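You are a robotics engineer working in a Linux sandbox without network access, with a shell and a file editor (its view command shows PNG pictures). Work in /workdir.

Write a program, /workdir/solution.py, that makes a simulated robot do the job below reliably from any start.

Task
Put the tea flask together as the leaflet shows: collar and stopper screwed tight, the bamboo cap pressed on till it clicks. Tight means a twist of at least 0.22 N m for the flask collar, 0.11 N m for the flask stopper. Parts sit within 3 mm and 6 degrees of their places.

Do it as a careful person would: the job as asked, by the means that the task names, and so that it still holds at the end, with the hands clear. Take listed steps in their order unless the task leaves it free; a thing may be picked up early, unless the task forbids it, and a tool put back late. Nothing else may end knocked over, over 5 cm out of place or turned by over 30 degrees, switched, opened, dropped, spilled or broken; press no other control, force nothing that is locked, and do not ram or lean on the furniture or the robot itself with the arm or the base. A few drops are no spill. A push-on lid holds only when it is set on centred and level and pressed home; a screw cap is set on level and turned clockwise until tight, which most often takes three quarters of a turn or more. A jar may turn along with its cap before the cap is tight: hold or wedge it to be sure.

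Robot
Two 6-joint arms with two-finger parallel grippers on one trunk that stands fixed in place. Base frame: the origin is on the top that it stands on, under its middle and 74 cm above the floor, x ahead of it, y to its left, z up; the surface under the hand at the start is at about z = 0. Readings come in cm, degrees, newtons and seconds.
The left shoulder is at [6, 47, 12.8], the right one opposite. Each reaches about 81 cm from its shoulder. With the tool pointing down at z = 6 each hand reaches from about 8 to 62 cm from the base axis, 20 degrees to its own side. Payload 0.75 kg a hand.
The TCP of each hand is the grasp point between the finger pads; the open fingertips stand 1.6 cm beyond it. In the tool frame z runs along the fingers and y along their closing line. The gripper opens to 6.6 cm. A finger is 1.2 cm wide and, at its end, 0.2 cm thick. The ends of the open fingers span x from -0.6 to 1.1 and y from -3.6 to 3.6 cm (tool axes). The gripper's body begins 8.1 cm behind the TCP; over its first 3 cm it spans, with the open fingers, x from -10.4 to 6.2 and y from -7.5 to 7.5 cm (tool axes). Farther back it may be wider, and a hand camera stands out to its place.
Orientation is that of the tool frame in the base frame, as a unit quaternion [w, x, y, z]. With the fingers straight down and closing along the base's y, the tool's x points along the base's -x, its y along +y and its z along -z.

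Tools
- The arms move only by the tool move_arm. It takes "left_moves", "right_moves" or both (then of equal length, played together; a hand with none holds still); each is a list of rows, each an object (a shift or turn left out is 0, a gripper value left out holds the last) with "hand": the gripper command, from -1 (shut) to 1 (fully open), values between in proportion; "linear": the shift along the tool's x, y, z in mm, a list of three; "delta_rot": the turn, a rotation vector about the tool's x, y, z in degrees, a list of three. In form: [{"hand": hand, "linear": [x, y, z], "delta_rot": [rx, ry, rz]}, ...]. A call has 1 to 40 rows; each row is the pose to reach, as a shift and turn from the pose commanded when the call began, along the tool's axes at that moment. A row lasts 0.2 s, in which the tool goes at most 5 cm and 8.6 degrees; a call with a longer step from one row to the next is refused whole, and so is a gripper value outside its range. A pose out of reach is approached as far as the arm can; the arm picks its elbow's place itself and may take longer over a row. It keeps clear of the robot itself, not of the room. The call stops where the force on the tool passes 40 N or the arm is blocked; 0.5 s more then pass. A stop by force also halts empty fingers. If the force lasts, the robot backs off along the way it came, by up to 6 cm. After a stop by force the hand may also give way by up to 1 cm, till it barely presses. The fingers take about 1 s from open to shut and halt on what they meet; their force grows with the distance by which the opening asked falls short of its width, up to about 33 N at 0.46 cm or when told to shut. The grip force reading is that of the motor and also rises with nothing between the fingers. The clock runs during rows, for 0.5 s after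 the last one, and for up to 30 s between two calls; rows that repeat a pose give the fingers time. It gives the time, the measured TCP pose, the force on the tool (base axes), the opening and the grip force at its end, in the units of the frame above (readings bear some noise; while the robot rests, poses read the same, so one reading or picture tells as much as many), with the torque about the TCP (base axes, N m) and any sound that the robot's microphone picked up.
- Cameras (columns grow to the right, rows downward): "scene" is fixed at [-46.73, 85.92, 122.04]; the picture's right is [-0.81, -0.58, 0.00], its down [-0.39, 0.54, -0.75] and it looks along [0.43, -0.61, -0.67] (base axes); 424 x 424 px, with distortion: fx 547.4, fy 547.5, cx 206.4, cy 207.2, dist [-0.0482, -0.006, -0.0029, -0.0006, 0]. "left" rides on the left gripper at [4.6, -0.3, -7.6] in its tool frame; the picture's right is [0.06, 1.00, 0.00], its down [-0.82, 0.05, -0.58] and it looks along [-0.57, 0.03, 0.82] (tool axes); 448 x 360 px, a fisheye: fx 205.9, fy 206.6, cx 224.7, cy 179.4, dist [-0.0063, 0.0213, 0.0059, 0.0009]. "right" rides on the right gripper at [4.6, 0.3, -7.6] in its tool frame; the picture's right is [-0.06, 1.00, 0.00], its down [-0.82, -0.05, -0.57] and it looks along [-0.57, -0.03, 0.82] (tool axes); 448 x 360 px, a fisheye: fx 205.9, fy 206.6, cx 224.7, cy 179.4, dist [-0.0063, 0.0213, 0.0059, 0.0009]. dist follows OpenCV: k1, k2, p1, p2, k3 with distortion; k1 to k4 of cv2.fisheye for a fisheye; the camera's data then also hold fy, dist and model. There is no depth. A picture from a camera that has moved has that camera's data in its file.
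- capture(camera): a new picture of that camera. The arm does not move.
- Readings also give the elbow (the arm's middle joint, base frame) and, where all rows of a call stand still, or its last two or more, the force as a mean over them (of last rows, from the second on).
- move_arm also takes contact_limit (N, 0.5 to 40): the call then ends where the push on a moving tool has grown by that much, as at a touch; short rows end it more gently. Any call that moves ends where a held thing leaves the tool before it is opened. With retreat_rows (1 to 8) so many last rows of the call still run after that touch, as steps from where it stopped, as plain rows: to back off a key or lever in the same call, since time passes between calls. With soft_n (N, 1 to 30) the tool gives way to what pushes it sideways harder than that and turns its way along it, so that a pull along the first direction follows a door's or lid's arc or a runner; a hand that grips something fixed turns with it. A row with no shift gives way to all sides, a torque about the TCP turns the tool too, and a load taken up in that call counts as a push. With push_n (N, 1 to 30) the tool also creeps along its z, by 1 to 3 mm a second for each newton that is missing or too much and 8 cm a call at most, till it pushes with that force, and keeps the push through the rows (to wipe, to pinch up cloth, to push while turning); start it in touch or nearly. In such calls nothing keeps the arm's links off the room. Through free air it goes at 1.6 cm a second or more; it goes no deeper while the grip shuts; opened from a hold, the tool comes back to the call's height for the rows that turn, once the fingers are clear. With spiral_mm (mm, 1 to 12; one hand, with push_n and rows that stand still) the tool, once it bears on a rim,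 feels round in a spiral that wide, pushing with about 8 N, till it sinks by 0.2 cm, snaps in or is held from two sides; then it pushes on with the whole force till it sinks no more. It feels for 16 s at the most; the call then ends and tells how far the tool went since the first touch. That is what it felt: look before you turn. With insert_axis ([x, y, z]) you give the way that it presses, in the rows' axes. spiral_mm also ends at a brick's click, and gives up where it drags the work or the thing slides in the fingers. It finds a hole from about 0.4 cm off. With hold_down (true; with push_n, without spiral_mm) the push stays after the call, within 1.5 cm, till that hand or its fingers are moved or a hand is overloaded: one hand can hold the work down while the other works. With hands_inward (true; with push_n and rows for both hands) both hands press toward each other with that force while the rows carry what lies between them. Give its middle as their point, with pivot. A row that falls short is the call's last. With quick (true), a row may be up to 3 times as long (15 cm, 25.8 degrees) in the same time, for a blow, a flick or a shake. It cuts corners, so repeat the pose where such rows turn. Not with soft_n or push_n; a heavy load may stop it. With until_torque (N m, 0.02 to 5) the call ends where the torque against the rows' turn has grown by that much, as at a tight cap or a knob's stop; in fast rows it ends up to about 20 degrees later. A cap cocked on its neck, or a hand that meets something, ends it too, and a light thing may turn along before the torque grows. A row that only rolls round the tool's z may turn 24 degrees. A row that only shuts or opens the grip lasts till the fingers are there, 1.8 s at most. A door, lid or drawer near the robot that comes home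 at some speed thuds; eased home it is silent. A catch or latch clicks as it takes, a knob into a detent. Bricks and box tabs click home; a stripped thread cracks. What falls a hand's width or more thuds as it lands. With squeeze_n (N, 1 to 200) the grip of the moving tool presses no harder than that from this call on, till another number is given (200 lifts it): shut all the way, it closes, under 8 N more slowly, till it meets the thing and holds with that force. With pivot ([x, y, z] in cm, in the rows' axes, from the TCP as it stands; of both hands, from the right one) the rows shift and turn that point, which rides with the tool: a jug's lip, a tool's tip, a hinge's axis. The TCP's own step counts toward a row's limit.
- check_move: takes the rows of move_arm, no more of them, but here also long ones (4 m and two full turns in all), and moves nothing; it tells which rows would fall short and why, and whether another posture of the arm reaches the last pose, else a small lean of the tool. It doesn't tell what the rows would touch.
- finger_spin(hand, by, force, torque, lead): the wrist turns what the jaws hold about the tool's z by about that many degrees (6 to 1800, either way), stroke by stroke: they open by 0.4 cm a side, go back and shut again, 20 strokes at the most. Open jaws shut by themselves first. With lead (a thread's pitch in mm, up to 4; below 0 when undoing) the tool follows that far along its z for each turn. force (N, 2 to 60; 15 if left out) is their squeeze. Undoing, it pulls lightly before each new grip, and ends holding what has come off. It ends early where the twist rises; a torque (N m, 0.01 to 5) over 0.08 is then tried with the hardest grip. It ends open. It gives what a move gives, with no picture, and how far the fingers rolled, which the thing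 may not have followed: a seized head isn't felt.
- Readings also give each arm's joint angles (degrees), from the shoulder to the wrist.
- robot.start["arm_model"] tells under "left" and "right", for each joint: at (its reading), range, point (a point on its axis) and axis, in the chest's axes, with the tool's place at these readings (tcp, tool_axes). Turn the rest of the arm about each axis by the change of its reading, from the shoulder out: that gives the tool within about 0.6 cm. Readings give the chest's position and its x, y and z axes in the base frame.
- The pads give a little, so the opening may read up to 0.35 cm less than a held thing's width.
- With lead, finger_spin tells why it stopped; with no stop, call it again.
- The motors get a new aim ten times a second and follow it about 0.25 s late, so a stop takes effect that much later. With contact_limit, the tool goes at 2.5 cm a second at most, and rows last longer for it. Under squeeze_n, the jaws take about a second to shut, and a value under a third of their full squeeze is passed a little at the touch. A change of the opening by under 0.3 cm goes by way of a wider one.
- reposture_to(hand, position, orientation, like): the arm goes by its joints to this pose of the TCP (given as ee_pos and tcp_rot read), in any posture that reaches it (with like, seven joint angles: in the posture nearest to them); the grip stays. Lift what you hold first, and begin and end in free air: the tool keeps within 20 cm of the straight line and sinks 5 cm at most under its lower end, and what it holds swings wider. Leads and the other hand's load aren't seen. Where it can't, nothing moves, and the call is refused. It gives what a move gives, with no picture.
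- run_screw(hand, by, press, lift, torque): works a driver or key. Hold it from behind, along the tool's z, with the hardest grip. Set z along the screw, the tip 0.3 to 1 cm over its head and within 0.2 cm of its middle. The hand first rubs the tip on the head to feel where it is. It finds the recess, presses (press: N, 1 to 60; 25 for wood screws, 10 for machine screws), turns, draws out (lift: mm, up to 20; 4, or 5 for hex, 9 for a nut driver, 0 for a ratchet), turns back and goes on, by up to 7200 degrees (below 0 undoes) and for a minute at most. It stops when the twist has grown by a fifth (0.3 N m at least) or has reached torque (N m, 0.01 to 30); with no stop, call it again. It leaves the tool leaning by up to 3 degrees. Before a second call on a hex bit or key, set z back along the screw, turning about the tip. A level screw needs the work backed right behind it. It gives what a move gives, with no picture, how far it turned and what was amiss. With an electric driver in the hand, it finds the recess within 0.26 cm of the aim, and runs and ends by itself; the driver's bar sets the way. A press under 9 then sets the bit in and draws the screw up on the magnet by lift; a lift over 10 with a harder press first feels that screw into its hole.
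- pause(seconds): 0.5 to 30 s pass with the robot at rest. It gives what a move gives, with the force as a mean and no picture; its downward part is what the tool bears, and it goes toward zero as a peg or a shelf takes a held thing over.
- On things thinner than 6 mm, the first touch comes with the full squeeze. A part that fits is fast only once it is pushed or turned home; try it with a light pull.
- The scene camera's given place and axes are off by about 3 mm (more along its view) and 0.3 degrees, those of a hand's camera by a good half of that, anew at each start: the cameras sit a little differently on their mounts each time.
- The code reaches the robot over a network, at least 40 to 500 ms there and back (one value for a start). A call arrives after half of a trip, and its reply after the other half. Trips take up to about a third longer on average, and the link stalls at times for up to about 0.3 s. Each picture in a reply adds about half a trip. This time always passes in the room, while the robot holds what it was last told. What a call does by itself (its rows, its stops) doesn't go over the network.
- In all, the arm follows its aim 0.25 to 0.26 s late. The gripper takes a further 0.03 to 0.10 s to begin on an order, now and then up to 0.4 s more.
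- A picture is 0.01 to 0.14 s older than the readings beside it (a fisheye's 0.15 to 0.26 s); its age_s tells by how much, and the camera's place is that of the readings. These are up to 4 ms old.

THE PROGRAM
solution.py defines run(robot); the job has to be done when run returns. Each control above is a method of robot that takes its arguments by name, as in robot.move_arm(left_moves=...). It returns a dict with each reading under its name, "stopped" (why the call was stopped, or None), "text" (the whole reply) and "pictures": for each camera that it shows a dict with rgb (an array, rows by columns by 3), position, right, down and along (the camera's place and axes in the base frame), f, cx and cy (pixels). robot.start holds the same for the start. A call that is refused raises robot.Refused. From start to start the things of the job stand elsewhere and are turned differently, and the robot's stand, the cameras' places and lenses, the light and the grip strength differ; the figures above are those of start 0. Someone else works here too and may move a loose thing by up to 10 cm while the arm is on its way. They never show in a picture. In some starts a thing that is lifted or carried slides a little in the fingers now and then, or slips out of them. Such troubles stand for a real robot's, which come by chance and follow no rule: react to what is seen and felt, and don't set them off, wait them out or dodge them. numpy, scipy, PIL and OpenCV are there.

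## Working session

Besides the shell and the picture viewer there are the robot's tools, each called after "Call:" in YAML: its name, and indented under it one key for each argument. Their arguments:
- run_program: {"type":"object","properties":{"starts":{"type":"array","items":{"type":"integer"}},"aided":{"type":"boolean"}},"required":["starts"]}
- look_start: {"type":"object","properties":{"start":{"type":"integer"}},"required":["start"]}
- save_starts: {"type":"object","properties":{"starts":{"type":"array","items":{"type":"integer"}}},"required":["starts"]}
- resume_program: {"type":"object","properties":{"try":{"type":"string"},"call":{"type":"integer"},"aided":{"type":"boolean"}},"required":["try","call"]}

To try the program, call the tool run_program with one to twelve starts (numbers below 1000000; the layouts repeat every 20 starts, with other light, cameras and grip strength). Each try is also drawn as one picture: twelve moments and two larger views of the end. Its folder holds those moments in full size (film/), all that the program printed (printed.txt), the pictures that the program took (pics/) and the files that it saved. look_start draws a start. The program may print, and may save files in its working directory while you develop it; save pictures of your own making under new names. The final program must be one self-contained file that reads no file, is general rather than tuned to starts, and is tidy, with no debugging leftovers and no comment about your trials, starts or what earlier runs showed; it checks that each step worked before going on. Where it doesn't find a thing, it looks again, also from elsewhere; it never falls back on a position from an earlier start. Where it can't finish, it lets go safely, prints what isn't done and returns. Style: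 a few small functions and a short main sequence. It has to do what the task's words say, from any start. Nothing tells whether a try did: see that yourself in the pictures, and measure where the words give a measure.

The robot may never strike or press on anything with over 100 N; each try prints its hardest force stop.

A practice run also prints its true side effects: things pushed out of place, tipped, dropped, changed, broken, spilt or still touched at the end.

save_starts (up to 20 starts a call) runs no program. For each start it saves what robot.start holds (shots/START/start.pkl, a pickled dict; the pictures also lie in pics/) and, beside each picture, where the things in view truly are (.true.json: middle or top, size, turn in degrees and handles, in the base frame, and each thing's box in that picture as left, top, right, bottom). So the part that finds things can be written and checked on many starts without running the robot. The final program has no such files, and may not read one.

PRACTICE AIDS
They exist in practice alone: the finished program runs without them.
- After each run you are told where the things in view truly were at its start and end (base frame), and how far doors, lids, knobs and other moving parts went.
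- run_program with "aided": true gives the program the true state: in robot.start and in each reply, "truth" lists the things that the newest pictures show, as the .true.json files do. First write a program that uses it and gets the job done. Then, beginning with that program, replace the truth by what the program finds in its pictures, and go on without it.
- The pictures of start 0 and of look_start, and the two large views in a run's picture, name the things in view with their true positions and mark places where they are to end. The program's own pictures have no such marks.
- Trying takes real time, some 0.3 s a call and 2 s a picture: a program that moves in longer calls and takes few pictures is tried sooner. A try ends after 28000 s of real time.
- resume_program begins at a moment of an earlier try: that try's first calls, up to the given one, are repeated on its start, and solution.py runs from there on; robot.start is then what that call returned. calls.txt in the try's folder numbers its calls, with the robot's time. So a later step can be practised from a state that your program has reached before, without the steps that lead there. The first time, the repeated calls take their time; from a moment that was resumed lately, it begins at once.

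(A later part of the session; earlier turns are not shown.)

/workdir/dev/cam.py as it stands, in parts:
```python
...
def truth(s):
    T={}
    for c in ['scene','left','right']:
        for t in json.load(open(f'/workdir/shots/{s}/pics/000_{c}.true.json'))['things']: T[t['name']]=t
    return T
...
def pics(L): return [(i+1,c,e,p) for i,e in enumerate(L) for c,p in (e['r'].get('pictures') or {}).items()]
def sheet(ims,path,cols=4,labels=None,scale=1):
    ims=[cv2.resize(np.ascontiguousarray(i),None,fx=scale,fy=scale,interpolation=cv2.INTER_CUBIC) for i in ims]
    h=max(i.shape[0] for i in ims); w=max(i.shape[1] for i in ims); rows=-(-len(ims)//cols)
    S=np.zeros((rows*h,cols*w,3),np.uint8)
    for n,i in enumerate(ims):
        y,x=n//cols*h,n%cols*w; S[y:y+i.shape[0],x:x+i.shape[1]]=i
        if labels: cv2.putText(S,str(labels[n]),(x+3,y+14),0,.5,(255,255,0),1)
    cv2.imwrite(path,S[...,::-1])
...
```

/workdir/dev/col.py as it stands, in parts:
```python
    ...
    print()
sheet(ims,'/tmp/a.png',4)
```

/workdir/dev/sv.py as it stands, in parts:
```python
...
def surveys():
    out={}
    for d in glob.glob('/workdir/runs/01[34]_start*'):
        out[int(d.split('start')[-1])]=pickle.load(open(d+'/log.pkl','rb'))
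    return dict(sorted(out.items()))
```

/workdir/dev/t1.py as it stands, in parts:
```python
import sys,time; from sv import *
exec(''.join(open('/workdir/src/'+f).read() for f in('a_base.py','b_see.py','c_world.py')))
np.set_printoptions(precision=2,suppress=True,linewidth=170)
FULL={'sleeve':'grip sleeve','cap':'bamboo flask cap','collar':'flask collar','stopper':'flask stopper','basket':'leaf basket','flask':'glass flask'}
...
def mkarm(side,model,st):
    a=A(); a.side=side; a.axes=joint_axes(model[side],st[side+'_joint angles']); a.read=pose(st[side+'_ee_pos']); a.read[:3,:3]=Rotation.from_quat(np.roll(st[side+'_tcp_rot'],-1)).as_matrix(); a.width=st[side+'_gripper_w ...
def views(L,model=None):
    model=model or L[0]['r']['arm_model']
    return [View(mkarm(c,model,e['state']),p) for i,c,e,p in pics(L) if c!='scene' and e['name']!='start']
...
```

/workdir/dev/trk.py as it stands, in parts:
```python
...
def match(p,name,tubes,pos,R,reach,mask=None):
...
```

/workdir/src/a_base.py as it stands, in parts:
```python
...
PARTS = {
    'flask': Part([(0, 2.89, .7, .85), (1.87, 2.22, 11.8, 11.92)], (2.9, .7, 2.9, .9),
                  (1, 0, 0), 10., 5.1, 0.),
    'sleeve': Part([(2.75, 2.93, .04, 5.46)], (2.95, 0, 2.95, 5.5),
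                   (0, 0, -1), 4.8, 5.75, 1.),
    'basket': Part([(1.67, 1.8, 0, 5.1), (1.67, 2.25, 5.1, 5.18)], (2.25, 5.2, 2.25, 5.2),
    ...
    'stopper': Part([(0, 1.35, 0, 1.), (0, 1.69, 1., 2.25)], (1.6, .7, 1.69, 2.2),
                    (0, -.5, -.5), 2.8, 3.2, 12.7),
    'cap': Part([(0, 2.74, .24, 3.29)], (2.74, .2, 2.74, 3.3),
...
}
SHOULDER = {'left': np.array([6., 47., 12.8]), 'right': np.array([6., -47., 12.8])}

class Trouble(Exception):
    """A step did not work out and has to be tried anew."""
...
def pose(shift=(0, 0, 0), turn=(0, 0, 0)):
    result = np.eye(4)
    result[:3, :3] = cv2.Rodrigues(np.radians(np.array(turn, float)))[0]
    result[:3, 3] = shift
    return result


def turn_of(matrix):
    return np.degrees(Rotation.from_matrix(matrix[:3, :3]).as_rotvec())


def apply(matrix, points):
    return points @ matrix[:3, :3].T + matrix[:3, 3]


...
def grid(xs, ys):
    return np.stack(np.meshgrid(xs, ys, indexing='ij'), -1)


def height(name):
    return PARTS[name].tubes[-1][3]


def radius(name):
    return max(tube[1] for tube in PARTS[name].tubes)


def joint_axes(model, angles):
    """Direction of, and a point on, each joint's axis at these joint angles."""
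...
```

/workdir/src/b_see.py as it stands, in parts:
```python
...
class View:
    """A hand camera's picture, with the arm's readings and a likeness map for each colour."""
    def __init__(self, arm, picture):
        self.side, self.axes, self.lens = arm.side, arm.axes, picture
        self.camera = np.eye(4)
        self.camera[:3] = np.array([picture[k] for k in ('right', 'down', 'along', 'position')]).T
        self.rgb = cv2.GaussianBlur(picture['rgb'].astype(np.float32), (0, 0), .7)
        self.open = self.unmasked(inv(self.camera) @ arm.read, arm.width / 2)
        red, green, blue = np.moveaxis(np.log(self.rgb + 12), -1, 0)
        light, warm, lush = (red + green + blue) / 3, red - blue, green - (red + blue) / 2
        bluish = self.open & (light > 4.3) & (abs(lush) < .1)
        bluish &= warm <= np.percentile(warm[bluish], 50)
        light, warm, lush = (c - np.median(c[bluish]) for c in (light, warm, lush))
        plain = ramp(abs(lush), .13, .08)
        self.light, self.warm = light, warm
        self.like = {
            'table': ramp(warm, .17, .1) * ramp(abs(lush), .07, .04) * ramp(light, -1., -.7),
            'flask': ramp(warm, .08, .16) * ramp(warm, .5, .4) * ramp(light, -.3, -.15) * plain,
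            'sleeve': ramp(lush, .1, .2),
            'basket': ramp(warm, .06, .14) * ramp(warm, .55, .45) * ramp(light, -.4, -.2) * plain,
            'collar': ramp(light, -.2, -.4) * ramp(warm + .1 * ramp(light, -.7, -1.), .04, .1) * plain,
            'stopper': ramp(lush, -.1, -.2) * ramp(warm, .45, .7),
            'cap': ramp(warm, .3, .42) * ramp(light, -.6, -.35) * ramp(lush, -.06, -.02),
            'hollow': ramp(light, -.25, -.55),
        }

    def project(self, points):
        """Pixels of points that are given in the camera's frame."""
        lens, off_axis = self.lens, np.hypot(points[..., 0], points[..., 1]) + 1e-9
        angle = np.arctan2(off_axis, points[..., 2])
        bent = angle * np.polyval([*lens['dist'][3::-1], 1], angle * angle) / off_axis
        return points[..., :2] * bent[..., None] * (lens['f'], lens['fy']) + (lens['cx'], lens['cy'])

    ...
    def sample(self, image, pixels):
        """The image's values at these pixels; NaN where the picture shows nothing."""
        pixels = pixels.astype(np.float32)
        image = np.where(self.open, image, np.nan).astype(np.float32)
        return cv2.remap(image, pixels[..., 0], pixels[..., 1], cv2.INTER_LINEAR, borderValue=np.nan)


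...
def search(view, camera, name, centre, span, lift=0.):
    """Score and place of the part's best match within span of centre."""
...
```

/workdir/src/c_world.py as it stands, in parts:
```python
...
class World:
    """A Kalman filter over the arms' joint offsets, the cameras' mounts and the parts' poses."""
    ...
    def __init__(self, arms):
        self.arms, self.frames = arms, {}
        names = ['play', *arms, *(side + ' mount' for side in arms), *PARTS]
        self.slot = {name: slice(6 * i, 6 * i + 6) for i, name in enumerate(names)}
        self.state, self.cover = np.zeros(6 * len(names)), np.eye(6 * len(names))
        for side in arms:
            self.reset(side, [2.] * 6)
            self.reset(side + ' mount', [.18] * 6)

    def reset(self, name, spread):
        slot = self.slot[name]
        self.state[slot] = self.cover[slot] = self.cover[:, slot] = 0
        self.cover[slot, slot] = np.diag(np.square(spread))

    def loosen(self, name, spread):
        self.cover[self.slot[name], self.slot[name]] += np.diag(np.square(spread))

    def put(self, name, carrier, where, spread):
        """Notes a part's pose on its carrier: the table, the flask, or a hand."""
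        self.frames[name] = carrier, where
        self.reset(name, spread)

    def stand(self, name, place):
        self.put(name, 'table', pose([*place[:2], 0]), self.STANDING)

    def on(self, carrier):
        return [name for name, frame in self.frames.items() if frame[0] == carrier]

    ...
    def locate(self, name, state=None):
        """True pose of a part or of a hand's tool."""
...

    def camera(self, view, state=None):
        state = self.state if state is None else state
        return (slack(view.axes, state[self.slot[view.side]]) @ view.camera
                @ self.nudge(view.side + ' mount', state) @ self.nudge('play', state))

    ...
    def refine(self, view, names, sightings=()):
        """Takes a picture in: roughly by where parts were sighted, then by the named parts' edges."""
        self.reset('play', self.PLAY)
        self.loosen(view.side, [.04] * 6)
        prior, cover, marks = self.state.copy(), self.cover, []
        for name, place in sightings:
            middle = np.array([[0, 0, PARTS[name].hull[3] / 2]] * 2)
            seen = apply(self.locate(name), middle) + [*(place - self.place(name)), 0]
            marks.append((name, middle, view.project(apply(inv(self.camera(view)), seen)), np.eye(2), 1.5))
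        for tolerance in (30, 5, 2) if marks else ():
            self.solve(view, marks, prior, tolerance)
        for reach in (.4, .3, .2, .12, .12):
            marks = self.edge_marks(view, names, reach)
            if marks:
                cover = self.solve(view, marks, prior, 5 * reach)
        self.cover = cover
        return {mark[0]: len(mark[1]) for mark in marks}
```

```bash
cd /workdir/src; cat > d_arm.py <<'E'

# ---------------------------------------------------------------- arms

def heading(side, place):
    """Direction from a shoulder to a place."""
    x, y = np.asarray(place[:2]) - SHOULDER[side][:2]
    return np.degrees(np.arctan2(y, x))


def stretch(side, place):
    return norm(np.asarray(place)[..., :2] - SHOULDER[side][:2], axis=-1)


def tool_pose(side, place, z, roll, pitch=0):
    """Fingers down (pitch 0) or level (pitch 90), turned by roll from the arm's heading."""
    return pose([*place[:2], z], (0, 0, heading(side, place) + roll)) @ pose(turn=(0, 180 - pitch, 0))


def roll_of(side, tool):
    yaw = np.degrees(np.arctan2(-tool[0, 1], tool[1, 1]))
    return (yaw - heading(side, tool[:3, 3]) + 180) % 360 - 180


def raised(where, by):
    return pose((0, 0, by)) @ where


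def within_reach(side, tool, reach=59.6):
    """The pose, drawn toward the shoulder as far as the arm's length demands."""
    wrist = apply(tool, np.array([0, 0, -20.])) - SHOULDER[side]
    keep = min(1, np.sqrt(max(reach ** 2 - wrist[2] ** 2, 100)) / norm(wrist[:2]))
    return pose([*(wrist[:2] * (keep - 1)), 0]) @ tool


def line(side, start, end, step):
    """Poses from start to end; a hand that points down turns the way that its wrist allows."""
    yaws = [heading(side, tool[:3, 3]) + roll_of(side, tool) for tool in (start, end)]
    spin = np.array([0, 0, (yaws[0] - yaws[1]) * (start[2, 2] < -.7)])
    rest, shift = turn_of(inv(start @ pose(turn=spin)) @ end), end[:3, 3] - start[:3, 3]
    count = int(max(norm(shift) / step, (norm(spin) + norm(rest)) / 8)) + 1
    return [pose(shift * f) @ start @ pose(turn=spin * f) @ pose(turn=rest * f)
            for f in np.arange(1, count + 1) / count]


class Arm:
    """One arm: its readings, the pose it was last told, and moves to true poses."""

    def __init__(self, robot, side):
        self.robot, self.side, self.world = robot, side, None
        self.lag, self.load, self.heard = np.zeros(6), None, ''
        self.note(robot.start)
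        self.command = self.read
        self.mount = inv(self.read) @ camera_pose(robot.start['pictures'][side])

    def note(self, reply):
        self.read = pose(reply[self.side + '_ee_pos'])
        self.read[:3, :3] = Rotation.from_quat(np.roll(reply[self.side + '_tcp_rot'], -1)).as_matrix()
        self.axes = joint_axes(self.robot.start['arm_model'][self.side], reply[self.side + '_joint angles'])
        self.width = reply[self.side + '_gripper_width']
        self.twist = reply[self.side + '_wrist_torque'][2]
        self.heard += str(reply.get('heard') or '')
        if reply.get('stopped') or any('out of reach' in key for key in reply):
            self.command = self.read
        if self.load and self.width < PARTS[self.load].width - 1.5:
            raise Trouble(f'the {self.load} left the fingers')
        if reply.get('stopped'):
            raise Trouble(reply['stopped'])

    @property
    def tool(self):
        return self.world.locate(self.side)

    def view(self):
        picture = self.robot.capture(camera=self.side)['pictures'][self.side]
        self.read = camera_pose(picture) @ inv(self.mount)
        return View(self, picture)

    def send(self, commands, **row):
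        for first in range(0, len(commands), 40):
            batch = commands[first:first + 40]
            steps = [inv(self.command) @ command for command in batch]
            rows = [dict(row, linear=(10 * step[:3, 3]).round(3).tolist(), delta_rot=turn_of(step).round(3).tolist())
                    for step in steps]
            reply = self.robot.move_arm(**{self.side + '_moves': rows})
            self.command = batch[-1]
            self.note(reply)

    def aim(self, goal):
        """The command that brings the tool to this true pose."""
        command = self.read @ inv(self.tool) @ goal
        command[:3, :3] = pose(turn=self.lag[3:])[:3, :3] @ command[:3, :3]
        return within_reach(self.side, pose(self.lag[:3]) @ command)

    def go(self, *goals, step=3.):
        commands = [self.command]
        for goal in goals:
            commands += line(self.side, commands[-1], self.aim(goal), min(step, 2) if self.load else step)
        self.send(commands[1:] + commands[-1:])

    def miss(self, goal):
        return np.r_[goal[:3, 3] - self.tool[:3, 3], turn_of(goal @ inv(self.tool))]

    def learn(self, miss):
        self.lag = np.clip(self.lag + miss, -np.array([2, 2, 3, 4, 4, 4]), [2, 2, 3, 4, 4, 4])

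    def settle(self, goal, within=.08):
        """Comes down on the goal, always by the same way so that the joints' friction repeats itself."""
        aside = pose(turn=(0, 0, heading(self.side, goal[:3, 3])))[:3, 1] * .8
        for _ in range(5):
            self.go(pose(aside) @ raised(goal, 2.2), raised(goal, 1.2), goal, step=1.)
            miss = self.miss(goal)
            if norm(miss[:2]) < within and abs(miss[2]) < 3 * within and norm(miss[3:]) < 10 * within:
                return
            self.learn(miss)

    def lower(self, goal, press=1.2):
        """Sinks to the goal, or till it is stuck with the command press cm deeper; returns what is left."""
        stuck = 0
        while (left := -self.miss(goal)[2]) > .12 and stuck < press:
            step = min(left, max(.6, min(left - 1.5, 2.5)))
            target = pose([*np.clip(self.miss(goal)[:2], -.15, .15), -step]) @ self.command
            self.send(line(self.side, self.command, within_reach(self.side, target), .5))
            stuck = max(0, stuck + step - left - self.miss(goal)[2])
        return left

    def rise(self, z):
        """Goes straight up, with allowance for the sag of a lifting arm."""
        if self.tool[2, 3] < z:
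            self.go(raised(self.tool, z + 1 - self.tool[2, 3]), step=1.5)

    def spin(self, angle):
        """Rolls about the tool's z; above zero is clockwise for a hand that points down."""
        count = int(abs(angle) / 20) + 1
        self.send([self.command @ pose(turn=(0, 0, angle * (i + 1) / count)) for i in range(count)])

    def grip(self, shut):
        self.load = None
        self.send([self.command], hand=-1 if shut else 1)

    def reposture(self, goal):
        """Goes by the joints, as is needed between pointing down and level."""
        goal, level = within_reach(self.side, goal), goal[2, 2] > -.7
        roll = 0 if level else roll_of(self.side, goal) * (1 if self.side == 'left' else -1)
        like = [abs(heading(self.side, goal[:3, 3])), -10, 0, 130 if level else 100, 0, -45 if level else 90, roll]
        orientation = np.roll(Rotation.from_matrix(goal[:3, :3]).as_quat(), 1)
        reply = self.robot.reposture_to(hand=self.side, position=goal[:3, 3].tolist(),
                                        orientation=orientation.tolist(), like=[float(q) for q in like])
        self.command, self.lag = goal, np.zeros(6)
        self.note(reply)

E
cat > e_room.py <<'E'

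# ---------------------------------------------------------------- free room

def hand_points():
    """Points on the open gripper and its wrist, in the tool frame."""
    fingers = [(x * (.7 + .15 * back), y * (3.6 + .45 * back), 1.6 - back)
               for back in range(0, 9, 2) for x in (-1, 1) for y in (-1, 1)]
    rail = [(x, y, z) for x in (-2.5, 2.5) for y in np.linspace(-7.5, 7.5, 7) for z in (-8.1, -11)]
    camera = [(6.2, y, z) for y in (-1.8, 1.8) for z in (-6.5, -9, -11)]
    bracket = [(x, y, z) for x in (-5, -7.7, -10.4) for y in (-2.3, 2.3) for z in (-9.4, -13.5)]
    wrist = [(x, y, z) for x in (-3.5, 3.5) for y in (-3, 3) for z in (-14, -18, -22)]
    return np.array(fingers + rail + camera + bracket + wrist)


class Room:
    """Distance to the things round the job. What never shows as table is an obstacle, higher the wider it is."""
    CORNER, HAND = np.array([-15., -60., 0.]), hand_points()

    def __init__(self, world, views):
        self.world = world
        cells = grid(np.arange(90.), np.arange(121.)) + self.CORNER[:2]
        points = np.dstack([cells, 0 * cells[..., 0]])
        free = np.any([view.sample(view.like['table'], view.project(apply(inv(world.camera(view)), points))) > .5
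                       for view in views], 0)
        for name in world.frames:
            free |= norm(cells - world.place(name), axis=2) < radius(name) + 2
        blocked = ndimage.binary_opening(~free, np.ones((2, 2)))
        tops = np.clip(4 * ndimage.distance_transform_edt(blocked), 7.5, 27) * blocked
        solid = np.arange(40) < tops[..., None]
        self.distance = ndimage.distance_transform_edt(~solid) - ndimage.distance_transform_edt(solid) - .5

    def clear(self, points, ignore):
        """Least distance of the points from the obstacles and from the parts that are not ignored."""
        least = ndimage.map_coordinates(self.distance, (points - self.CORNER).T, order=1, mode='nearest').min()
        for name in set(self.world.on('table')) - set(ignore):
            beside = norm(points[:, :2] - self.world.place(name), axis=1) - radius(name)
            least = min(least, np.maximum(beside, points[:, 2] - self.world.top(name)).min())
        return least

    def for_hand(self, tools, ignore, load=()):
        points = np.vstack([self.HAND, *load])
        return self.clear(np.vstack([apply(tool, points) for tool in tools]), ignore)

    def grip_roll(self, side, place, z, ignore, liked=WORK_ROLL):
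        """Clearance and roll of the best way to have the fingers down at this place."""
        options = [(min(self.for_hand([tool_pose(side, place, z, roll)], ignore), 2.5), roll)
                   for roll in range(-160, 161, 16)]
        return max(options, key=lambda option: option[0] - abs(option[1] - liked) / 1000)

    def hold_pose(self, side, place, ignore):
        """Clearance and pose of the best way to hold a flask at this place from the side."""
        options = []
        for roll in (0, 12, -12, 24, -24):
            tool = tool_pose(side, place, HOLD_Z, roll, 90)
            way = [tool @ pose((0, 0, -back)) for back in (0, 3, 6)]
            options.append((min(self.for_hand(way, ignore), 2) - abs(roll) / 100, tool))
        return max(options, key=lambda option: option[0])

    def for_work(self, place, todo):
        """Least clearance that these steps would have with the flask at this place."""
        margins = [norm(place - self.world.place(name)) - 7 for name in self.world.on('table') if name != 'flask']
        for index, name in enumerate(todo):
            side, gone = self.world.nearer_arm(name), ['flask'] + todo[:index + 1]
            margins += [53.5 - stretch(side, place), stretch(side, place) - 22]
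            if min(margins) > -1:
                margins.append(self.grip_roll(side, place, PARTS[name].home + PARTS[name].grip, gone)[0])
                if name in TWIST:
                    margins += [self.hold_pose(OTHER[side], place, gone)[0], stretch(OTHER[side], place) - 43,
                                60 - stretch(OTHER[side], place), norm(place) - 15]
        return min(margins)

    def station(self, todo):
        """Where the flask should stand for the next step and, if it can be had, for all the rest."""
        here, carrier = self.world.place('flask'), self.world.nearer_arm('flask')
        if self.for_work(here, todo[:1]) > .7 and (self.for_work(here, todo) > .7 or len(todo) < len(STEPS)):
            return here
        places = grid(np.arange(12, 36, 1.5), np.arange(-9, 9.1, 1.5)).reshape(-1, 2)
        places = places[stretch(carrier, places) < 54]
        for steps in (todo, todo[:1]):
            merit = [min(self.for_work(place, steps), 1.9) - norm(place - here) / 100 for place in places]
            if max(merit) > .6:
                break
        best = places[np.argmax(merit)]
        return best if self.for_work(best, steps) > self.for_work(here, steps) + .3 else here

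    def route(self, arm, place, roll):
        """The lowest clear way for a hand and its load to a place."""
        start, side = arm.tool, arm.side
        bottom = self.world.locate(arm.load)[:3, 3]
        angles = np.radians(np.arange(0, 360, 30))
        rim = apply(inv(start), bottom + radius(arm.load) * np.c_[np.cos(angles), np.sin(angles), 0 * angles])
        middle, across = (start[:2, 3] + place) / 2, np.cross([*(place - start[:2, 3]), 0], (0, 0, 1))[:2]
        for lift in (2, 5, 8, 11, 14, 17):
            z = start[2, 3] - bottom[2] + max(lift, bottom[2])
            for detour in (0, 5, -5, 10, -10):
                via = middle + detour * across / (norm(across) + 1e-6)
                ends = [raised(start, z - start[2, 3]), tool_pose(side, via, z, (roll_of(side, start) + roll) / 2),
                        tool_pose(side, place, z, roll)]
                ends = [within_reach(side, end, 58.5) for end in ends]
                way = line(side, *ends[:2], 1.5) + line(side, *ends[1:], 1.5)
                if self.for_hand(way, (), [rim]) > min(1.5, self.for_hand(ends[::2], (), [rim]) - .1 if lift > 7 else 1.5):
                    return ends
        return [ends[0], ends[2]]

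E
cat > f_job.py <<'E'

# ---------------------------------------------------------------- the job

class Job:
    def __init__(self, robot):
        self.arms = {side: Arm(robot, side) for side in SHOULDER}
        self.world, self.room = World(self.arms), None
        for arm in self.arms.values():
            arm.world = self.world

    def sight(self, view, name, centre, span):
        """Score and place of a standing thing in a picture; the flask also shows by what is on it."""
        camera = self.world.camera(view)
        shown = [name] + (self.world.on('flask') if name == 'flask' else [])
        return max((search(view, camera, part, centre, span, self.world.lift(part)) for part in shown),
                   key=lambda found: found[0])

    def take_in(self, view, wanted=None, span=1.5, moved=.7):
        """Updates the world from a picture and returns the standing things that were seen."""
        world, sightings = self.world, []
        for name in world.on('table'):
            score, place = self.sight(view, name, world.place(name), 12 if name == wanted else span)
            if score > .55:
                if norm(place - world.place(name)) > moved:
                    world.stand(name, place)
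                sightings.append((name, place))
        seen = [name for name, _ in sightings]
        world.refine(view, seen + world.on('flask') * ('flask' in seen) + world.on(view.side), sightings)
        return seen

    def survey(self):
        """Looks over the table from above with both hands, until every part has been seen twice."""
        views = []
        for arm in self.arms.values():
            arm.rise(TRAVEL_Z + 8)
        for stops in SURVEY:
            for side, arm in self.arms.items():
                for index, (x, y, roll) in enumerate(stops):
                    mirror = 1 if side == 'left' else -1
                    tool = tool_pose(side, (x, y * mirror), 31, roll * mirror)
                    arm.go(tool)
                    if stops is SURVEY[0] and not index:
                        arm.reposture(tool)
                    views.append(arm.view())
                self.park(arm)
            self.world.forget()
            for name in PARTS:
                found = [search(view, view.camera, name, np.array([24., 0.]), 42) for view in views]
                self.world.stand(name, max(found, key=lambda match: match[0])[1])
            seen = sum((self.take_in(view, span=7, moved=8) for view in views), [])
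            if min(seen.count(name) for name in PARTS) > 1:
                break
        self.room = Room(self.world, views)

    def park(self, arm):
        if arm.tool[2, 2] > -.7:
            return self.unhold(arm)
        arm.rise(TRAVEL_Z)
        arm.go(tool_pose(arm.side, SHOULDER[arm.side][:2] * (2.3, .6), 30, np.clip(roll_of(arm.side, arm.tool), -160, 160)))

    def lookout(self, arm, name, z, roll):
        """A pose near a thing from which the hand's camera sees it past the fingers."""
        over = tool_pose(arm.side, self.world.place(name), z, roll)
        return min((within_reach(arm.side, over @ pose((-4.5, y, 0)), 58.5) for y in (7, -7)),
                   key=lambda tool: norm(tool[:2, 3] - arm.tool[:2, 3]))

    def pick(self, arm, name):
        world, part = self.world, PARTS[name]
        grip, width = part.grip, part.width
        if name == 'flask' and 'collar' in world.on('flask'):
            grip = PARTS['collar'].home + PARTS['collar'].grip
        arm.rise(TRAVEL_Z)
        roll = self.room.grip_roll(arm.side, world.place(name), grip, [name])[1]
        arm.go(within_reach(arm.side, tool_pose(arm.side, world.place(name), TRAVEL_Z + 1, roll) @ pose((-2, 0, 0)), 58.5))
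        self.find(arm, name)
        roll = self.room.grip_roll(arm.side, world.place(name), grip, [name], roll)[1]
        for _ in range(4):
            place = world.place(name)
            arm.go(within_reach(arm.side, tool_pose(arm.side, place, max(arm.tool[2, 3], world.top(name) + 3), roll), 58.5))
            arm.settle(tool_pose(arm.side, place, world.top(name) + 2.5, roll), .1)
            self.find(arm, name)
            if norm(world.place(name) - place) > 1.5:
                raise Trouble(f'the {name} was moved')
            if norm(world.place(name) - arm.tool[:2, 3]) < .15:
                break
        if arm.lower(tool_pose(arm.side, world.place(name), grip, roll)) > .5:
            raise Trouble(f'the fingers were stopped short of the {name}')
        arm.grip(True)
        if abs(arm.width - width) > .7:
            raise Trouble(f'the grip on the {name} is {arm.width:.1f} cm wide')
        held = inv(arm.tool) @ world.locate(name)
        held[1, 3] = 0
        arm.load = name
        world.put(name, arm.side, held, (.15, .15, .15, 1, 1, 1e-3))

    def find(self, arm, name):
        self.world.loosen(name, (.3, .3, 0, 0, 0, 0))
        if name not in self.take_in(arm.view(), name):
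            raise Trouble(f'the {name} is not where it was')

    def carry(self, arm, place, roll):
        ends = self.room.route(arm, place, roll)
        arm.rise(ends[0][2, 3])
        arm.go(*(raised(end, .8) for end in ends[1:]))

    def goal_for(self, arm, place, z, roll):
        """The tool's pose that has its load upright at this place, its bottom at z."""
        held = inv(arm.tool) @ self.world.locate(arm.load)
        goal = tool_pose(arm.side, place, 0, roll)
        lean = np.cross((goal @ held)[:3, 2], (0, 0, 1))
        goal = pose(turn=np.degrees(lean) * (norm(lean) > .03)) @ goal
        return pose([*place, z] - (goal @ held)[:3, 3]) @ goal

    def move_flask(self, place):
        arm = self.arms[self.world.nearer_arm('flask')]
        self.pick(arm, 'flask')
        roll = self.room.grip_roll(arm.side, place, arm.tool[2, 3], (), roll_of(arm.side, arm.tool))[1]
        self.carry(arm, place, roll)
        arm.settle(self.goal_for(arm, place, 1.5, roll), .25)
        arm.lower(self.goal_for(arm, place, -2, roll), .8)
        self.world.stand('flask', self.world.place('flask'))
        arm.grip(False)
        self.park(arm)

    def hold(self, arm):
        """Takes the flask from the side, by the glass above the sleeve."""
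        tool = self.room.hold_pose(arm.side, self.world.place('flask'), ['flask'])[1]
        arm.reposture(raised(tool @ pose((0, 0, -16)), 13))
        arm.go(raised(tool @ pose((0, 0, -6)), 3))
        arm.settle(tool @ pose((0, 0, -5.5)), .15)
        for back in (2.5, 0):
            goal = tool @ pose((0, 0, -back))
            arm.go(goal, step=1)
            arm.learn(arm.miss(goal) * (1, 1, .5, 0, 0, 0))
        arm.go(tool)
        arm.grip(True)
        if abs(arm.width - 5) > .6:
            raise Trouble(f'the hold on the flask is {arm.width:.1f} cm wide')

    def unhold(self, arm):
        arm.grip(False)
        back = arm.tool @ pose((0, 0, -6))
        arm.go(raised(back, .5), raised(back @ pose((0, 0, -4)), 14), step=1.5)
        arm.reposture(tool_pose(arm.side, SHOULDER[arm.side][:2] * (2.8, .55), 27, 0))

    def set_on(self, arm, name):
        """Brings the held part over the flask and lowers it until it rests; returns the hand's roll."""
        world, part = self.world, PARTS[name]
        over = world.top('flask') + 1
        roll = self.room.grip_roll(arm.side, world.place('flask'), part.home + part.grip, ['flask'])[1]
        lookout = self.lookout(arm, 'flask', over + part.grip + 1, roll)
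        self.carry(arm, lookout[:2, 3], roll_of(arm.side, lookout))
        arm.go(raised(lookout, 1))
        world.loosen(name, (.2, .2, .4, 3, 3, 0))
        self.find(arm, 'flask')
        if name in TWIST:
            self.hold(self.arms[OTHER[arm.side]])
            self.find(arm, 'flask')
        for _ in range(3):
            arm.settle(self.goal_for(arm, world.place('flask'), over, roll))
            world.loosen(name, (.05, .05, .2, 1, 1, 0))
            world.refine(arm.view(), ['flask', name, *world.on('flask')])
            if norm(world.place(name) - world.place('flask')) < .12:
                break
        rest = part.home + REST[name]
        arm.lower(self.goal_for(arm, world.place('flask'), rest - 1.5 * (name in ('collar', 'stopper', 'cap')), roll))
        left = world.locate(name)[2, 3] - rest
        if left > .45:
            raise Trouble(f'the {name} is stuck {left:.1f} cm above its seat')
        world.put(name, 'flask', pose((0, 0, rest)), (.08, .08, .3, 1, 1, 1e-3))
        arm.grip(False)
        return roll

    def screw(self, arm, name):
        """Turns the part clockwise, stroke by stroke, until the twist has grown enough."""
        part, turned = PARTS[name], 0
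        while turned < 1800:
            z = part.home + max(REST[name] - .3 * turned / 360, 0) + part.grip
            arm.spin(roll_of(arm.side, arm.read) - WORK_ROLL)
            arm.settle(tool_pose(arm.side, self.world.place('flask'), z, WORK_ROLL), .12)
            arm.grip(True)
            arm.send([raised(arm.command, -.6)])
            twists = []
            while roll_of(arm.side, arm.read) > -WORK_ROLL + 10:
                step = 4 if twists and twists[-1] > .15 else 15
                arm.spin(step)
                turned += step
                twists.append(arm.twist)
                if min(twists[-2:]) > TWIST[name] and len(twists) > 1:
                    arm.spin(-2)
                    return arm.grip(False)
            arm.grip(False)
        raise Trouble(f'the {name} does not get tight')

    def press(self, arm, roll):
        """Presses on the middle of the cap with shut fingers until it clicks."""
        top = self.world.top('flask')
        arm.rise(top + 2.5)
        arm.grip(True)
        arm.settle(tool_pose(arm.side, self.world.place('flask'), top + 2.3, roll), .12)
        goal = tool_pose(arm.side, self.world.place('flask'), top - 1, roll)
        for _ in range(9):
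            if 'snap' in arm.heard:
                break
            arm.lower(goal, .4)
        arm.rise(top + 3)
        arm.grip(False)
        if 'snap' not in arm.heard:
            raise Trouble('the cap did not click')

    def check(self, arm, name, roll):
        arm.rise(self.world.top('flask') + 2.5)
        arm.go(self.lookout(arm, 'flask', max(self.world.top('flask') + 4, 17), roll))
        self.world.put(name, 'flask', pose((0, 0, PARTS[name].home)), (.1, .1, .4, 1.5, 1.5, 1e-3))
        self.find(arm, 'flask')

    def mount(self, name):
        world = self.world
        station = self.room.station(STEPS[STEPS.index(name):])
        if norm(station - world.place('flask')) > .1:
            self.move_flask(station)
        arm = self.arms[world.nearer_arm(name)]
        self.pick(arm, name)
        roll = self.set_on(arm, name)
        if name in TWIST:
            self.screw(arm, name)
            arm.rise(world.top('flask') + 2.5)
            self.unhold(self.arms[OTHER[arm.side]])
        if name == 'cap':
            self.press(arm, roll)
        self.check(arm, name, roll)
        self.park(arm)


def run(robot):
    job = Job(robot)
    job.survey()
    for name in STEPS:
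        job.mount(name)
E
python - <<'E'
s=open('a_base.py').read()
s=s.replace("""SHOULDER = {""","""STEPS = ['sleeve', 'basket', 'collar', 'stopper', 'cap']
REST = {'sleeve': .3, 'basket': 2.2, 'collar': .55, 'stopper': .4, 'cap': .15}  # let go this far above home
TWIST = {'collar': .36, 'stopper': .25}  # N m to be read at the wrist, its own friction included
TRAVEL_Z, HOLD_Z, WORK_ROLL = 20., 8.8, 160
SURVEY = [[(20, 20, 62), (27, 12, -31), (30, 20, -131)], [(14, 14, 150), (34, 24, 0), (22, 32, 100)]]  # x, y, roll
OTHER = {'left': 'right', 'right': 'left'}
SHOULDER = {""")
s=s.replace("(0, -.5, -.5), 2.8,","(0, -.5, -.5), 3.,")
s=s.replace("""def height(name):""","""def camera_pose(picture):
    result = pose(picture['position'])
    axes = np.array([picture[key] for key in ('right', 'down', 'along')]).T
    result[:3, :3] = Rotation.from_matrix(axes).as_matrix()
    return result


def height(name):""")
open('a_base.py','w').write(s)
s=open('b_see.py').read()
s=s.replace("""        self.camera = np.eye(4)
        self.camera[:3] = np.array([picture[k] for k in ('right', 'down', 'along', 'position')]).T
""","""        self.camera = camera_pose(picture)
""")
open('b_see.py','w').write(s)
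s=open('c_world.py').read()
s=s.replace("""        self.state, self.cover = np.zeros(6 * len(names)), np.eye(6 * len(names))
        for side in arms:
""","""        self.forget()

    def forget(self):
        self.state, self.cover = np.zeros(6 * len(self.slot)), np.eye(6 * len(self.slot))
        for side in self.arms:
""")
s=s.replace("""    def camera(self""","""    def lift(self, name):
        return self.frames[name][1][2, 3]

    def top(self, name):
        return max(self.lift(part) + height(part) for part in [name, *self.on(name)])

    def nearer_arm(self, name):
        return 'left' if self.place(name)[1] > 0 else 'right'

    def camera(self""")
s=s.replace("""        self.cover = cover
""","""        self.cover = cover
        self.reset('play', self.PLAY)
""").replace("""        self.reset('play', self.PLAY)
        self.loosen(view.side""","""        self.loosen(view.side""").replace("""        for side in self.arms:
            self.reset(side, [2.]""","""        self.reset('play', self.PLAY)
        for side in self.arms:
            self.reset(side, [2.]""")
open('c_world.py','w').write(s)
E
cat > ../dev/wrap.py <<'E'

# ======== dev wrapper ========
import pickle, time, traceback, sys
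np.set_printoptions(precision=2,suppress=True,linewidth=200)
class Spy:
    def __init__(s,r):
        s.r=r; s.start=r.start; s.Refused=r.Refused; s.log=[dict(name='start',k={},r=r.start,state=r.start)]; s.T={}; s.state=r.start; s.tr(r.start); s.out=[]
    def tr(s,r):
        for t in r.get('truth') or []: s.T[t['name'].split()[-1]]=dict(t,n=len(s.log))
    def __getattr__(s,name):
        def f(**k):
            try: r=getattr(s.r,name)(**k)
            except s.Refused as e: s.log.append(dict(name=name,k=k,r={'refused':str(e)},state=s.state)); say('REFUSED',name,e); raise
            if 'left_ee_pos' in r: s.state=r
            s.log.append(dict(name=name,k=k,r=r,state=s.state)); s.tr(r)
            x={a:b for a,b in r.items() if (a in('stopped','heard') or 'reach' in a) and b}
            if x: say('!!',x)
            return r
        return f
SPY=None
def say(*a):
    t='%d %s'%(len(SPY.log)-1,' '.join(str(x) for x in a)); SPY.out.append(t)
    if getattr(SPY,'echo',0): print(t)
def tap(cls,name,after):
    f=getattr(cls,name)
    def g(s,*a,**k):
        n=len(SPY.log)
        try: r=f(s,*a,**k)
        except Trouble as e:
            if not getattr(e,'told',0): e.told=1; say('TROUBLE in',name,e)
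            raise
        after(s,r,len(SPY.log)-n,*a); return r
    setattr(cls,name,g)
def errs(w,names):
    o=[]
    for n in names:
        T=w.locate(n); c=apply(T,np.array([0,0,{'flask':6,'sleeve':2.8,'basket':2.7,'collar':1.45,'stopper':1.2,'cap':1.7}[n]])); t=SPY.T.get(n)
        tilt=np.degrees(np.arccos(min(1,T[2,2])))
        if t and t['n']==len(SPY.log): o.append('%s%s'%(n[:3],(c-t['centre']).round(2))+('' if w.frames[n][0]=='table' else 't%.1f/%s z%.2f'%(tilt,t['tilt'],T[2,3])))
        elif not SPY.T and w.frames[n][0]!='table': o.append('%s t%.1f z%.2f'%(n[:3],tilt,T[2,3]))
        elif not SPY.T: o.append('%s%s'%(n[:3],T[:2,3].round(1)))
    return ' '.join(o)
tap(World,'refine',lambda s,r,n,v,names,*a:say('  see',v.side[0],list(r.values()),errs(s,list(r))))
tap(Arm,'settle',lambda s,r,n,g,*a:say('  settle',s.side[0],n,g[:3,3],'miss',s.miss(g),'lag',s.lag[:3]))
tap(Arm,'lower',lambda s,r,n,g,*a:say('  lower',s.side[0],n,g[:3,3],'miss',s.miss(g)[:3],'F',SPY.state[s.side+'_force']))
tap(Arm,'grip',lambda s,r,n,g:g and say('  grip',s.side[0],s.width,s.tool[:3,3]))
tap(Arm,'spin',lambda s,r,n,a:0<a<30 and say('  spin',a,'roll %.0f lag %.1f M %.2f z %.2f Fz %.0f w %.2f'%(roll_of(s.side,s.read),turn_of(inv(s.read)@s.command)[2],s.twist,s.tool[2,3],SPY.state[s.side+'_force'][2],s.width)))
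tap(Room,'station',lambda s,r,n,t:say('station',t[0],r,'%.1f'%s.for_work(r,t)))
tap(Room,'route',lambda s,r,n,*a:say('  route',[x[:3,3].round(1).tolist() for x in r]))
for nm in [k for k,v in vars(Job).items() if callable(v) and k in('survey','pick','move_flask','hold','set_on','screw','press','check','mount','recover','relocate','right')]:
    tap(Job,nm,lambda s,r,n,*a,nm=nm:say(nm.upper(),[x for x in a if isinstance(x,str)],n,'calls t=%.0f'%SPY.state['time_s']))
real_run=run
def run(robot):
    global SPY
    SPY=Spy(robot); SPY.echo=getattr(robot,'__dict__',{}).get('echo',0); t=time.time()
    try: real_run(SPY)
    except Exception: say(traceback.format_exc()[-900:]); print(SPY.out[-1][-500:])
    finally:
        if not SPY.echo:
            pickle.dump(SPY.log,open('log.pkl','wb')); open('trace.txt','w').write('\n'.join(SPY.out)+'\n')
            print('\n'.join(x[:110] for x in SPY.out if 'TROUBLE' in x or 'REFUSED' in x)[-600:],'real %.0f'%(time.time()-t))
E
cat > ../dev/mk.sh <<'E'
cd /workdir; cat src/[a-f]_*.py > final.py; if [ "$1" = final ]; then cp final.py solution.py; else cat final.py dev/wrap.py $1 > solution.py; fi; python -c "import solution"
E
sh ../dev/mk.sh; cd ../dev; cat > t4.py <<'E'
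import sys,time; from sv import *
exec(open('/workdir/final.py').read())
from t1 import mkarm,FULL
np.set_printoptions(precision=2,suppress=True,linewidth=170)
S=surveys(); ims=[]
for s,L in S.items():
    T=truth(s%20); V=[View(mkarm(c,L[0]['r']['arm_model'],e['state']),p) for i,c,e,p in pics(L) if c!='scene' and e['name']!='start']
    J=Job.__new__(Job); W=J.world=World({'left':None,'right':None}); t=time.time()
    for name in PARTS:
        found = [search(view, view.camera, name, np.array([24., 0.]), 42) for view in V]
        W.stand(name, max(found, key=lambda match: match[0])[1])
    seen=sum((J.take_in(v,span=7,moved=8) for v in V),[]); t1=time.time()
    R=Room(W,V); st=R.station(STEPS)
    print(s,[seen.count(n) for n in PARTS],'err',np.array([norm(W.place(n)-T[FULL[n]]['centre'][:2]) for n in PARTS]),'st',st,'%.1f'%R.for_work(st,STEPS),'grip',np.array([R.grip_roll(W.nearer_arm(n),W.place(n),PARTS[n].grip,[n])[0] for n in PARTS]),'%.1f %.1f'%(t1-t,time.time()-t1))
    im=np.repeat((255-8*(R.distance<0).sum(2)).astype(np.uint8)[...,None],3,2); im=cv2.resize(im,None,fx=3,fy=3,interpolation=0)
    for n in PARTS: cv2.circle(im,tuple(((W.place(n)-R.CORNER[:2])*3).astype(int)[::-1].tolist()),int(radius(n)*3),(255,0,0) if n=='flask' else (0,0,255),1)
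    cv2.circle(im,tuple(((st-R.CORNER[:2])*3).astype(int)[::-1].tolist()),8,(0,160,0),2); ims.append(im[::-1,::-1])
ims+=[np.where(v.open[...,None],v.lens['rgb'],v.lens['rgb']//2+np.uint8([90,0,0]))[:270,42:405] for v in V[:2]]
sheet(ims,'/tmp/a.png',4,list(S)+['',''])
E
python t4.py
```

```text
0 [6, 4, 5, 4, 6, 4] err [0.32 0.09 0.32 0.46 0.26 0.09] st [25.5  1.5] 1.2 grip [2.5  2.5  2.5  2.5  1.74 2.5 ] 8.2 0.5
1 [5, 6, 4, 3, 3, 4] err [0.15 0.14 0.09 0.26 0.2  0.21] st [19.5  3. ] 1.4 grip [2.5  2.49 2.5  2.5  1.35 2.5 ] 7.4 0.7
2 [6, 3, 4, 4, 6, 6] err [0.76 0.94 0.48 1.11 0.28 0.51] st [18.  3.] 2.0 grip [2.5 2.5 2.5 2.5 2.5 2.5] 7.2 1.0
4 [5, 6, 4, 2, 4, 6] err [0.34 0.33 0.2  0.37 0.34 0.16] st [16.5  0. ] 1.5 grip [2.5 2.5 2.5 2.5 2.5 2.5] 7.1 0.8
5 [5, 3, 6, 6, 5, 3] err [0.26 0.23 0.48 0.37 0.53 0.22] st [18. -3.] 1.9 grip [2.5 2.5 2.5 2.5 2.5 2.5] 7.0 0.8
6 [5, 5, 4, 6, 4, 5] err [0.77 0.34 0.45 0.64 0.82 0.59] st [12.  3.] -2.6 grip [2.5  2.5  2.5  2.5  2.16 2.5 ] 7.5 0.6
7 [4, 6, 5, 4, 4, 5] err [0.58 1.29 0.69 1.43 0.89 1.12] st [18. -3.] 2.0 grip [2.5 2.5 2.5 2.5 2.5 2.5] 7.6 1.0
8 [5, 6, 6, 3, 6, 2] err [0.35 0.75 0.57 0.52 0.23 0.37] st [18. -3.] 2.0 grip [2.5  2.5  2.5  1.74 2.5  2.5 ] 7.4 1.0
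9 [2, 5, 4, 5, 4, 5] err [0.33 0.29 0.25 0.03 0.08 0.16] st [28.5  0. ] 1.4 grip [2.5 2.5 2.5 2.5 2.5 2.5] 7.5 0.6
10 [5, 5, 6, 2, 5, 5] err [0.22 0.14 0.2  0.01 0.34 0.25] st [29.36  0.29] 0.8 grip [2.5  2.5  2.5  2.5  1.78 2.5 ] 7.8 0.1
```

View /tmp/a.png

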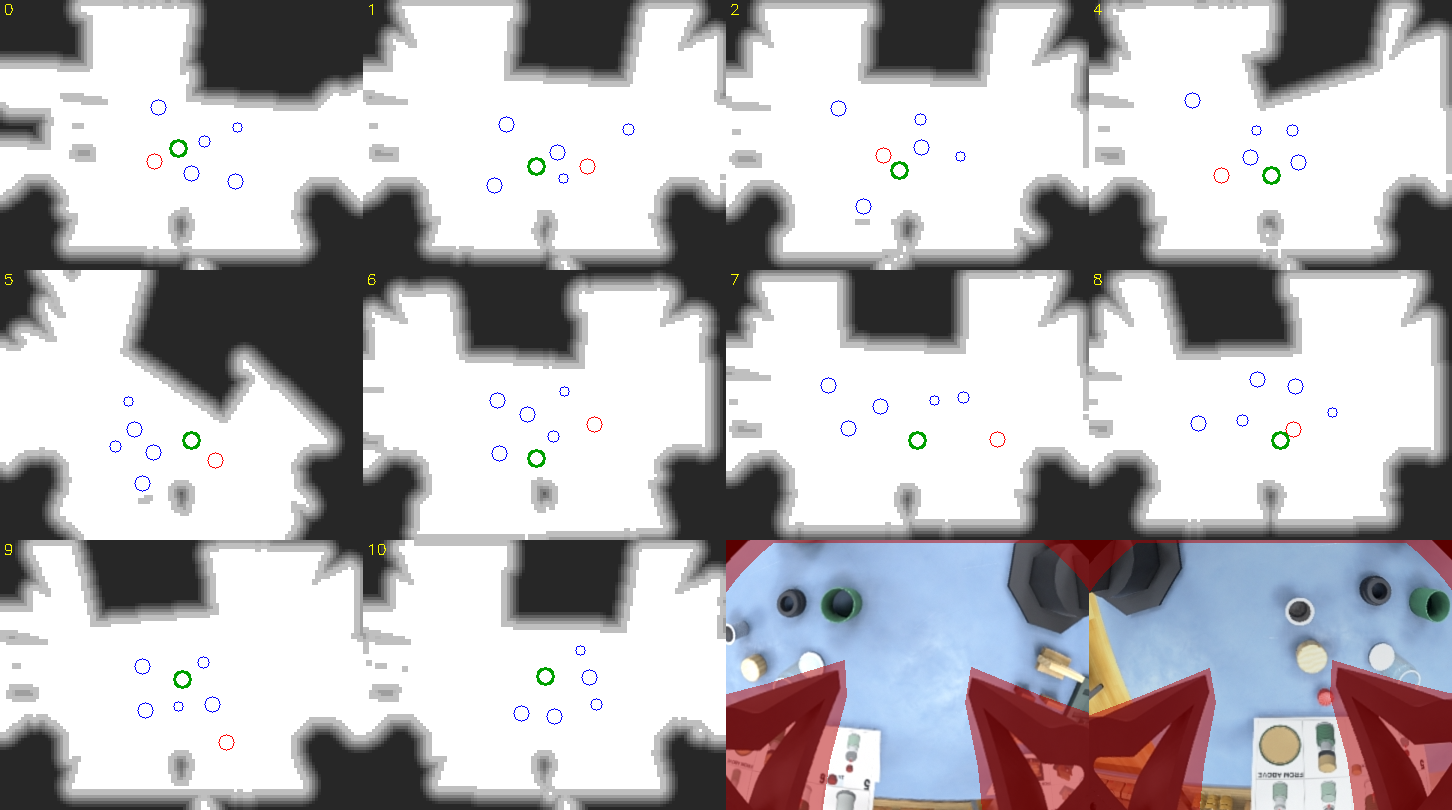

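Call:
run_program:
  starts: [1]
  aided: true

```text
start 1: the program ran to its end; ended at 130 s after 71 calls; force stops 0; side effects: flask sleeve is still touched; picture: runs/014_start1/film.png
truly, at the start (base frame, cm): glass flask middle [19.3, -14.1, 6.0], turned -177.0 degrees; grip sleeve middle [24.1, -4.1, 2.8], turned 118.0 degrees; leaf basket middle [31.7, -27.6, 2.7], turned 70.0 degrees; flask collar middle [13.1, 16.9, 1.5], turned -177.0 degrees; flask stopper middle [15.5, -6.0, 1.2], turned 22.0 degrees; bamboo flask cap middle [33.3, 13.0, 1.7], turned 157.0 degrees; long mould wall middle [40.0, 50.5, 3.6], turned -93.0 degrees; dark wedge middle [31.2, 46.0, 1.9], turned -100.0 degrees; short mould wall middle [32.0, 55.0, 1.8], turned -10.0 degrees; press block middle [23.0, 52.0, 3.1], turned -96.0 degrees; brick mould leaflet middle [59.4, 71.0, 13.3], turned -90.0 degrees; iron mould bed middle [31.0, 71.0, 1.9], turned -90.0 degrees; steel lock bar middle [42.5, 73.0, 0.5], turned -2.0 degrees
truly, at the end (base frame, cm): glass flask middle [19.6, 3.0, 6.0], turned -170.0 degrees; grip sleeve middle [19.6, 3.0, 7.2], turned -155.0 degrees; leaf basket middle [31.7, -27.6, 2.7], turned 70.0 degrees; flask collar middle [13.1, 16.9, 1.5], turned -177.0 degrees; flask stopper middle [15.5, -6.0, 1.2], turned 22.0 degrees; bamboo flask cap middle [33.3, 13.0, 1.7], turned 157.0 degrees; tea flask leaflet middle [55.8, -8.2, 13.3], turned -93.0 degrees; dark wedge middle [31.2, 46.0, 1.9], turned -100.0 degrees; press block middle [23.0, 52.0, 3.1], turned -96.0 degrees; short mould wall middle [32.0, 55.0, 1.8], turned -10.0 degrees; long mould wall middle [40.0, 50.5, 3.6], turned -93.0 degrees
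^^^^
  File "solution.py", line 877, in run
    job.mount(name)
    ~~~~~~~~~^^^^^^
  File "solution.py", line 905, in g
    try: r=f(s,*a,**k)
           ~^^^^^^^^^^
  File "solution.py", line 862, in mount
    roll = self.set_on(arm, name)
  File "solution.py", line 905, in g
    try: r=f(s,*a,**k)
           ~^^^^^^^^^^
  File "solution.py", line 807, in set_on
    raise Trouble(f'the {name} is stuck {left:.1f} cm above its seat')
<run_path>.Trouble: the sleeve is stuck 3.2 cm above its seat

71 TROUBLE in set_on the sleeve is stuck 3.2 cm above its seat real 96
```

```bash
cd /workdir; d=$(ls -d runs/*_start* | tail -1); echo $d; grep -v "spin 15" $d/trace.txt | cut -c1-190 | head -120
```

```text
runs/014_start1
16   see l [144, 75, 96, 64, 63, 66] fla[-0.5   0.61  0.  ] sle[-0.31  0.5  -0.  ] bas[-0.64  0.19  0.  ] col[ 0.15  0.7  -0.05] sto[-0.32  0.68 -0.  ] cap[0.03 0.33 0.  ]
16   see l [144, 75, 96, 58] fla[-0.49  0.43  0.  ] sle[-0.25  0.29 -0.01] bas[-0.68 -0.03  0.  ] col[ 0.25  0.54 -0.05]
16   see l [55, 76, 83, 62, 65] fla[-0.35  0.34  0.  ] sle[-0.25  0.26 -0.01] bas[-0.4   0.04  0.01] col[-0.02  0.38 -0.05] cap[-0.12  0.21  0.  ]
16   see r [127, 75, 96, 52] fla[ 0.3   0.41 -0.01] sle[ 0.28  0.4  -0.02] bas[0.4  0.29 0.01] sto[0.3  0.42 0.01]
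16   see r [141, 75, 46, 65] fla[ 0.08  0.3  -0.  ] sle[ 0.09  0.26 -0.02] sto[0.09 0.32 0.01] cap[0.11 0.3  0.01]
16   see r [144, 44, 96, 65] fla[-0.06  0.27 -0.  ] sle[-0.03  0.23 -0.03] bas[-0.04  0.15  0.01] cap[0.04 0.25 0.  ]
16 SURVEY [] 16 calls t=26
16 station sleeve [19.5  3. ] 1.3
18   see r [138, 96, 56] fla[-0.12  0.16 -0.  ] bas[-0.08  0.05  0.02] sto[-0.07  0.2   0.01]
23   settle r 4 [ 19.17 -13.93  14.42] miss [ 0.   -0.02 -0.13 -0.1  -0.03 -0.05] lag [0.01 0.04 0.29]
24   see r [143, 31, 84, 59] fla[-0.11  0.16 -0.  ] sle[-0.08  0.12 -0.03] bas[-0.09  0.06  0.02] sto[-0.08  0.2   0.01]
29   lower r 5 [ 19.19 -13.93  10.  ] miss [ 0.   -0.04 -0.03] F [-0.6, 1.1, 5.2]
30   grip r 5.12 [ 19.17 -13.89  10.  ]
30 PICK ['flask'] 14 calls t=56
30   route [[19.2, -13.9, 15.0], [14.3, -5.3, 15.0], [19.5, 3.0, 15.0]]
33   settle r 1 [19.53  3.04 11.5 ] miss [ 0.24  0.05  0.25 -0.17  0.02  0.13] lag [0.01 0.04 0.29]
35   lower r 2 [19.53  3.04  8.  ] miss [ 0.11 -0.12 -1.91] F [0.4, 6.4, 16.4]
38 MOVE_FLASK [] 22 calls t=73
40   see r [120, 33, 56, 64] fla[-0.08  0.04  0.  ] sle[-0.14 -0.17 -0.03] sto[-0.09  0.1   0.01] cap[-0.03  0.04 -0.  ]
46   settle r 5 [23.96 -4.27  7.96] miss [ 0.14 -0.    0.26  0.13 -0.01  0.13] lag [0.17 0.11 0.69]
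47   see r [72] sle[-0.07  0.09 -0.03]
49   settle r 1 [24.03 -4.01  7.96] miss [ 0.02  0.03 -0.27 -0.21  0.21 -0.06] lag [0.17 0.11 0.69]
50   see r [31, 77] fla[-0.08  0.05  0.  ] sle[-0.08  0.11 -0.03]
54   lower r 4 [24.02 -3.99  4.8 ] miss [-0.01 -0.04 -0.02] F [0.4, 1.6, 4.3]
55   grip r 5.75 [24.03 -3.96  4.78]
55 PICK ['sleeve'] 17 calls t=100
55   route [[24.0, -4.0, 12.8], [25.6, -8.8, 12.8], [22.7, -4.7, 12.8]]
59   see r [141, 52] fla[-0.18  0.06  0.  ] sle[-0.09  0.07  0.08]t1.4/1 z14.49
63   settle r 4 [19.44  3.03 17.62] miss [-0.01 -0.06  0.02 -0.15  0.14 -0.01] lag [ 0.03 -0.06  2.07]
64   see r [87, 52] fla[-0.15 -0.01  0.  ] sle[-0.04  0.03  0.08]t0.6/0 z12.88
66   settle r 2 [19.46  2.95 17.62] miss [-0.08  0.02 -0.03 -0.11  0.13 -0.13] lag [ 0.08 -0.17  2.06]
67   see r [83, 52] fla[-0.15 -0.03  0.  ] sle[-0.03 -0.01  0.08]t0.5/0 z12.98
71   lower r 4 [19.46  2.93  5.99] miss [ 0.05  0.09 -3.16] F [0.7, 2.1, 3.8]
71 TROUBLE in set_on the sleeve is stuck 3.2 cm above its seat
71 Traceback (most recent call last):
  File "solution.py", line 933, in run
    try: real_run(SPY)
         ~~~~~~~~^^^^^
  File "solution.py", line 877, in run
    job.mount(name)
    ~~~~~~~~~^^^^^^
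  File "solution.py", line 905, in g
    try: r=f(s,*a,**k)
           ~^^^^^^^^^^
  File "solution.py", line 862, in mount
    roll = self.set_on(arm, name)
  File "solution.py", line 905, in g
    try: r=f(s,*a,**k)
           ~^^^^^^^^^^
  File "solution.py", line 807, in set_on
    raise Trouble(f'the {name} is stuck {left:.1f} cm above its seat')
<run_path>.Trouble: the sleeve is stuck 3.2 cm above its seat
```

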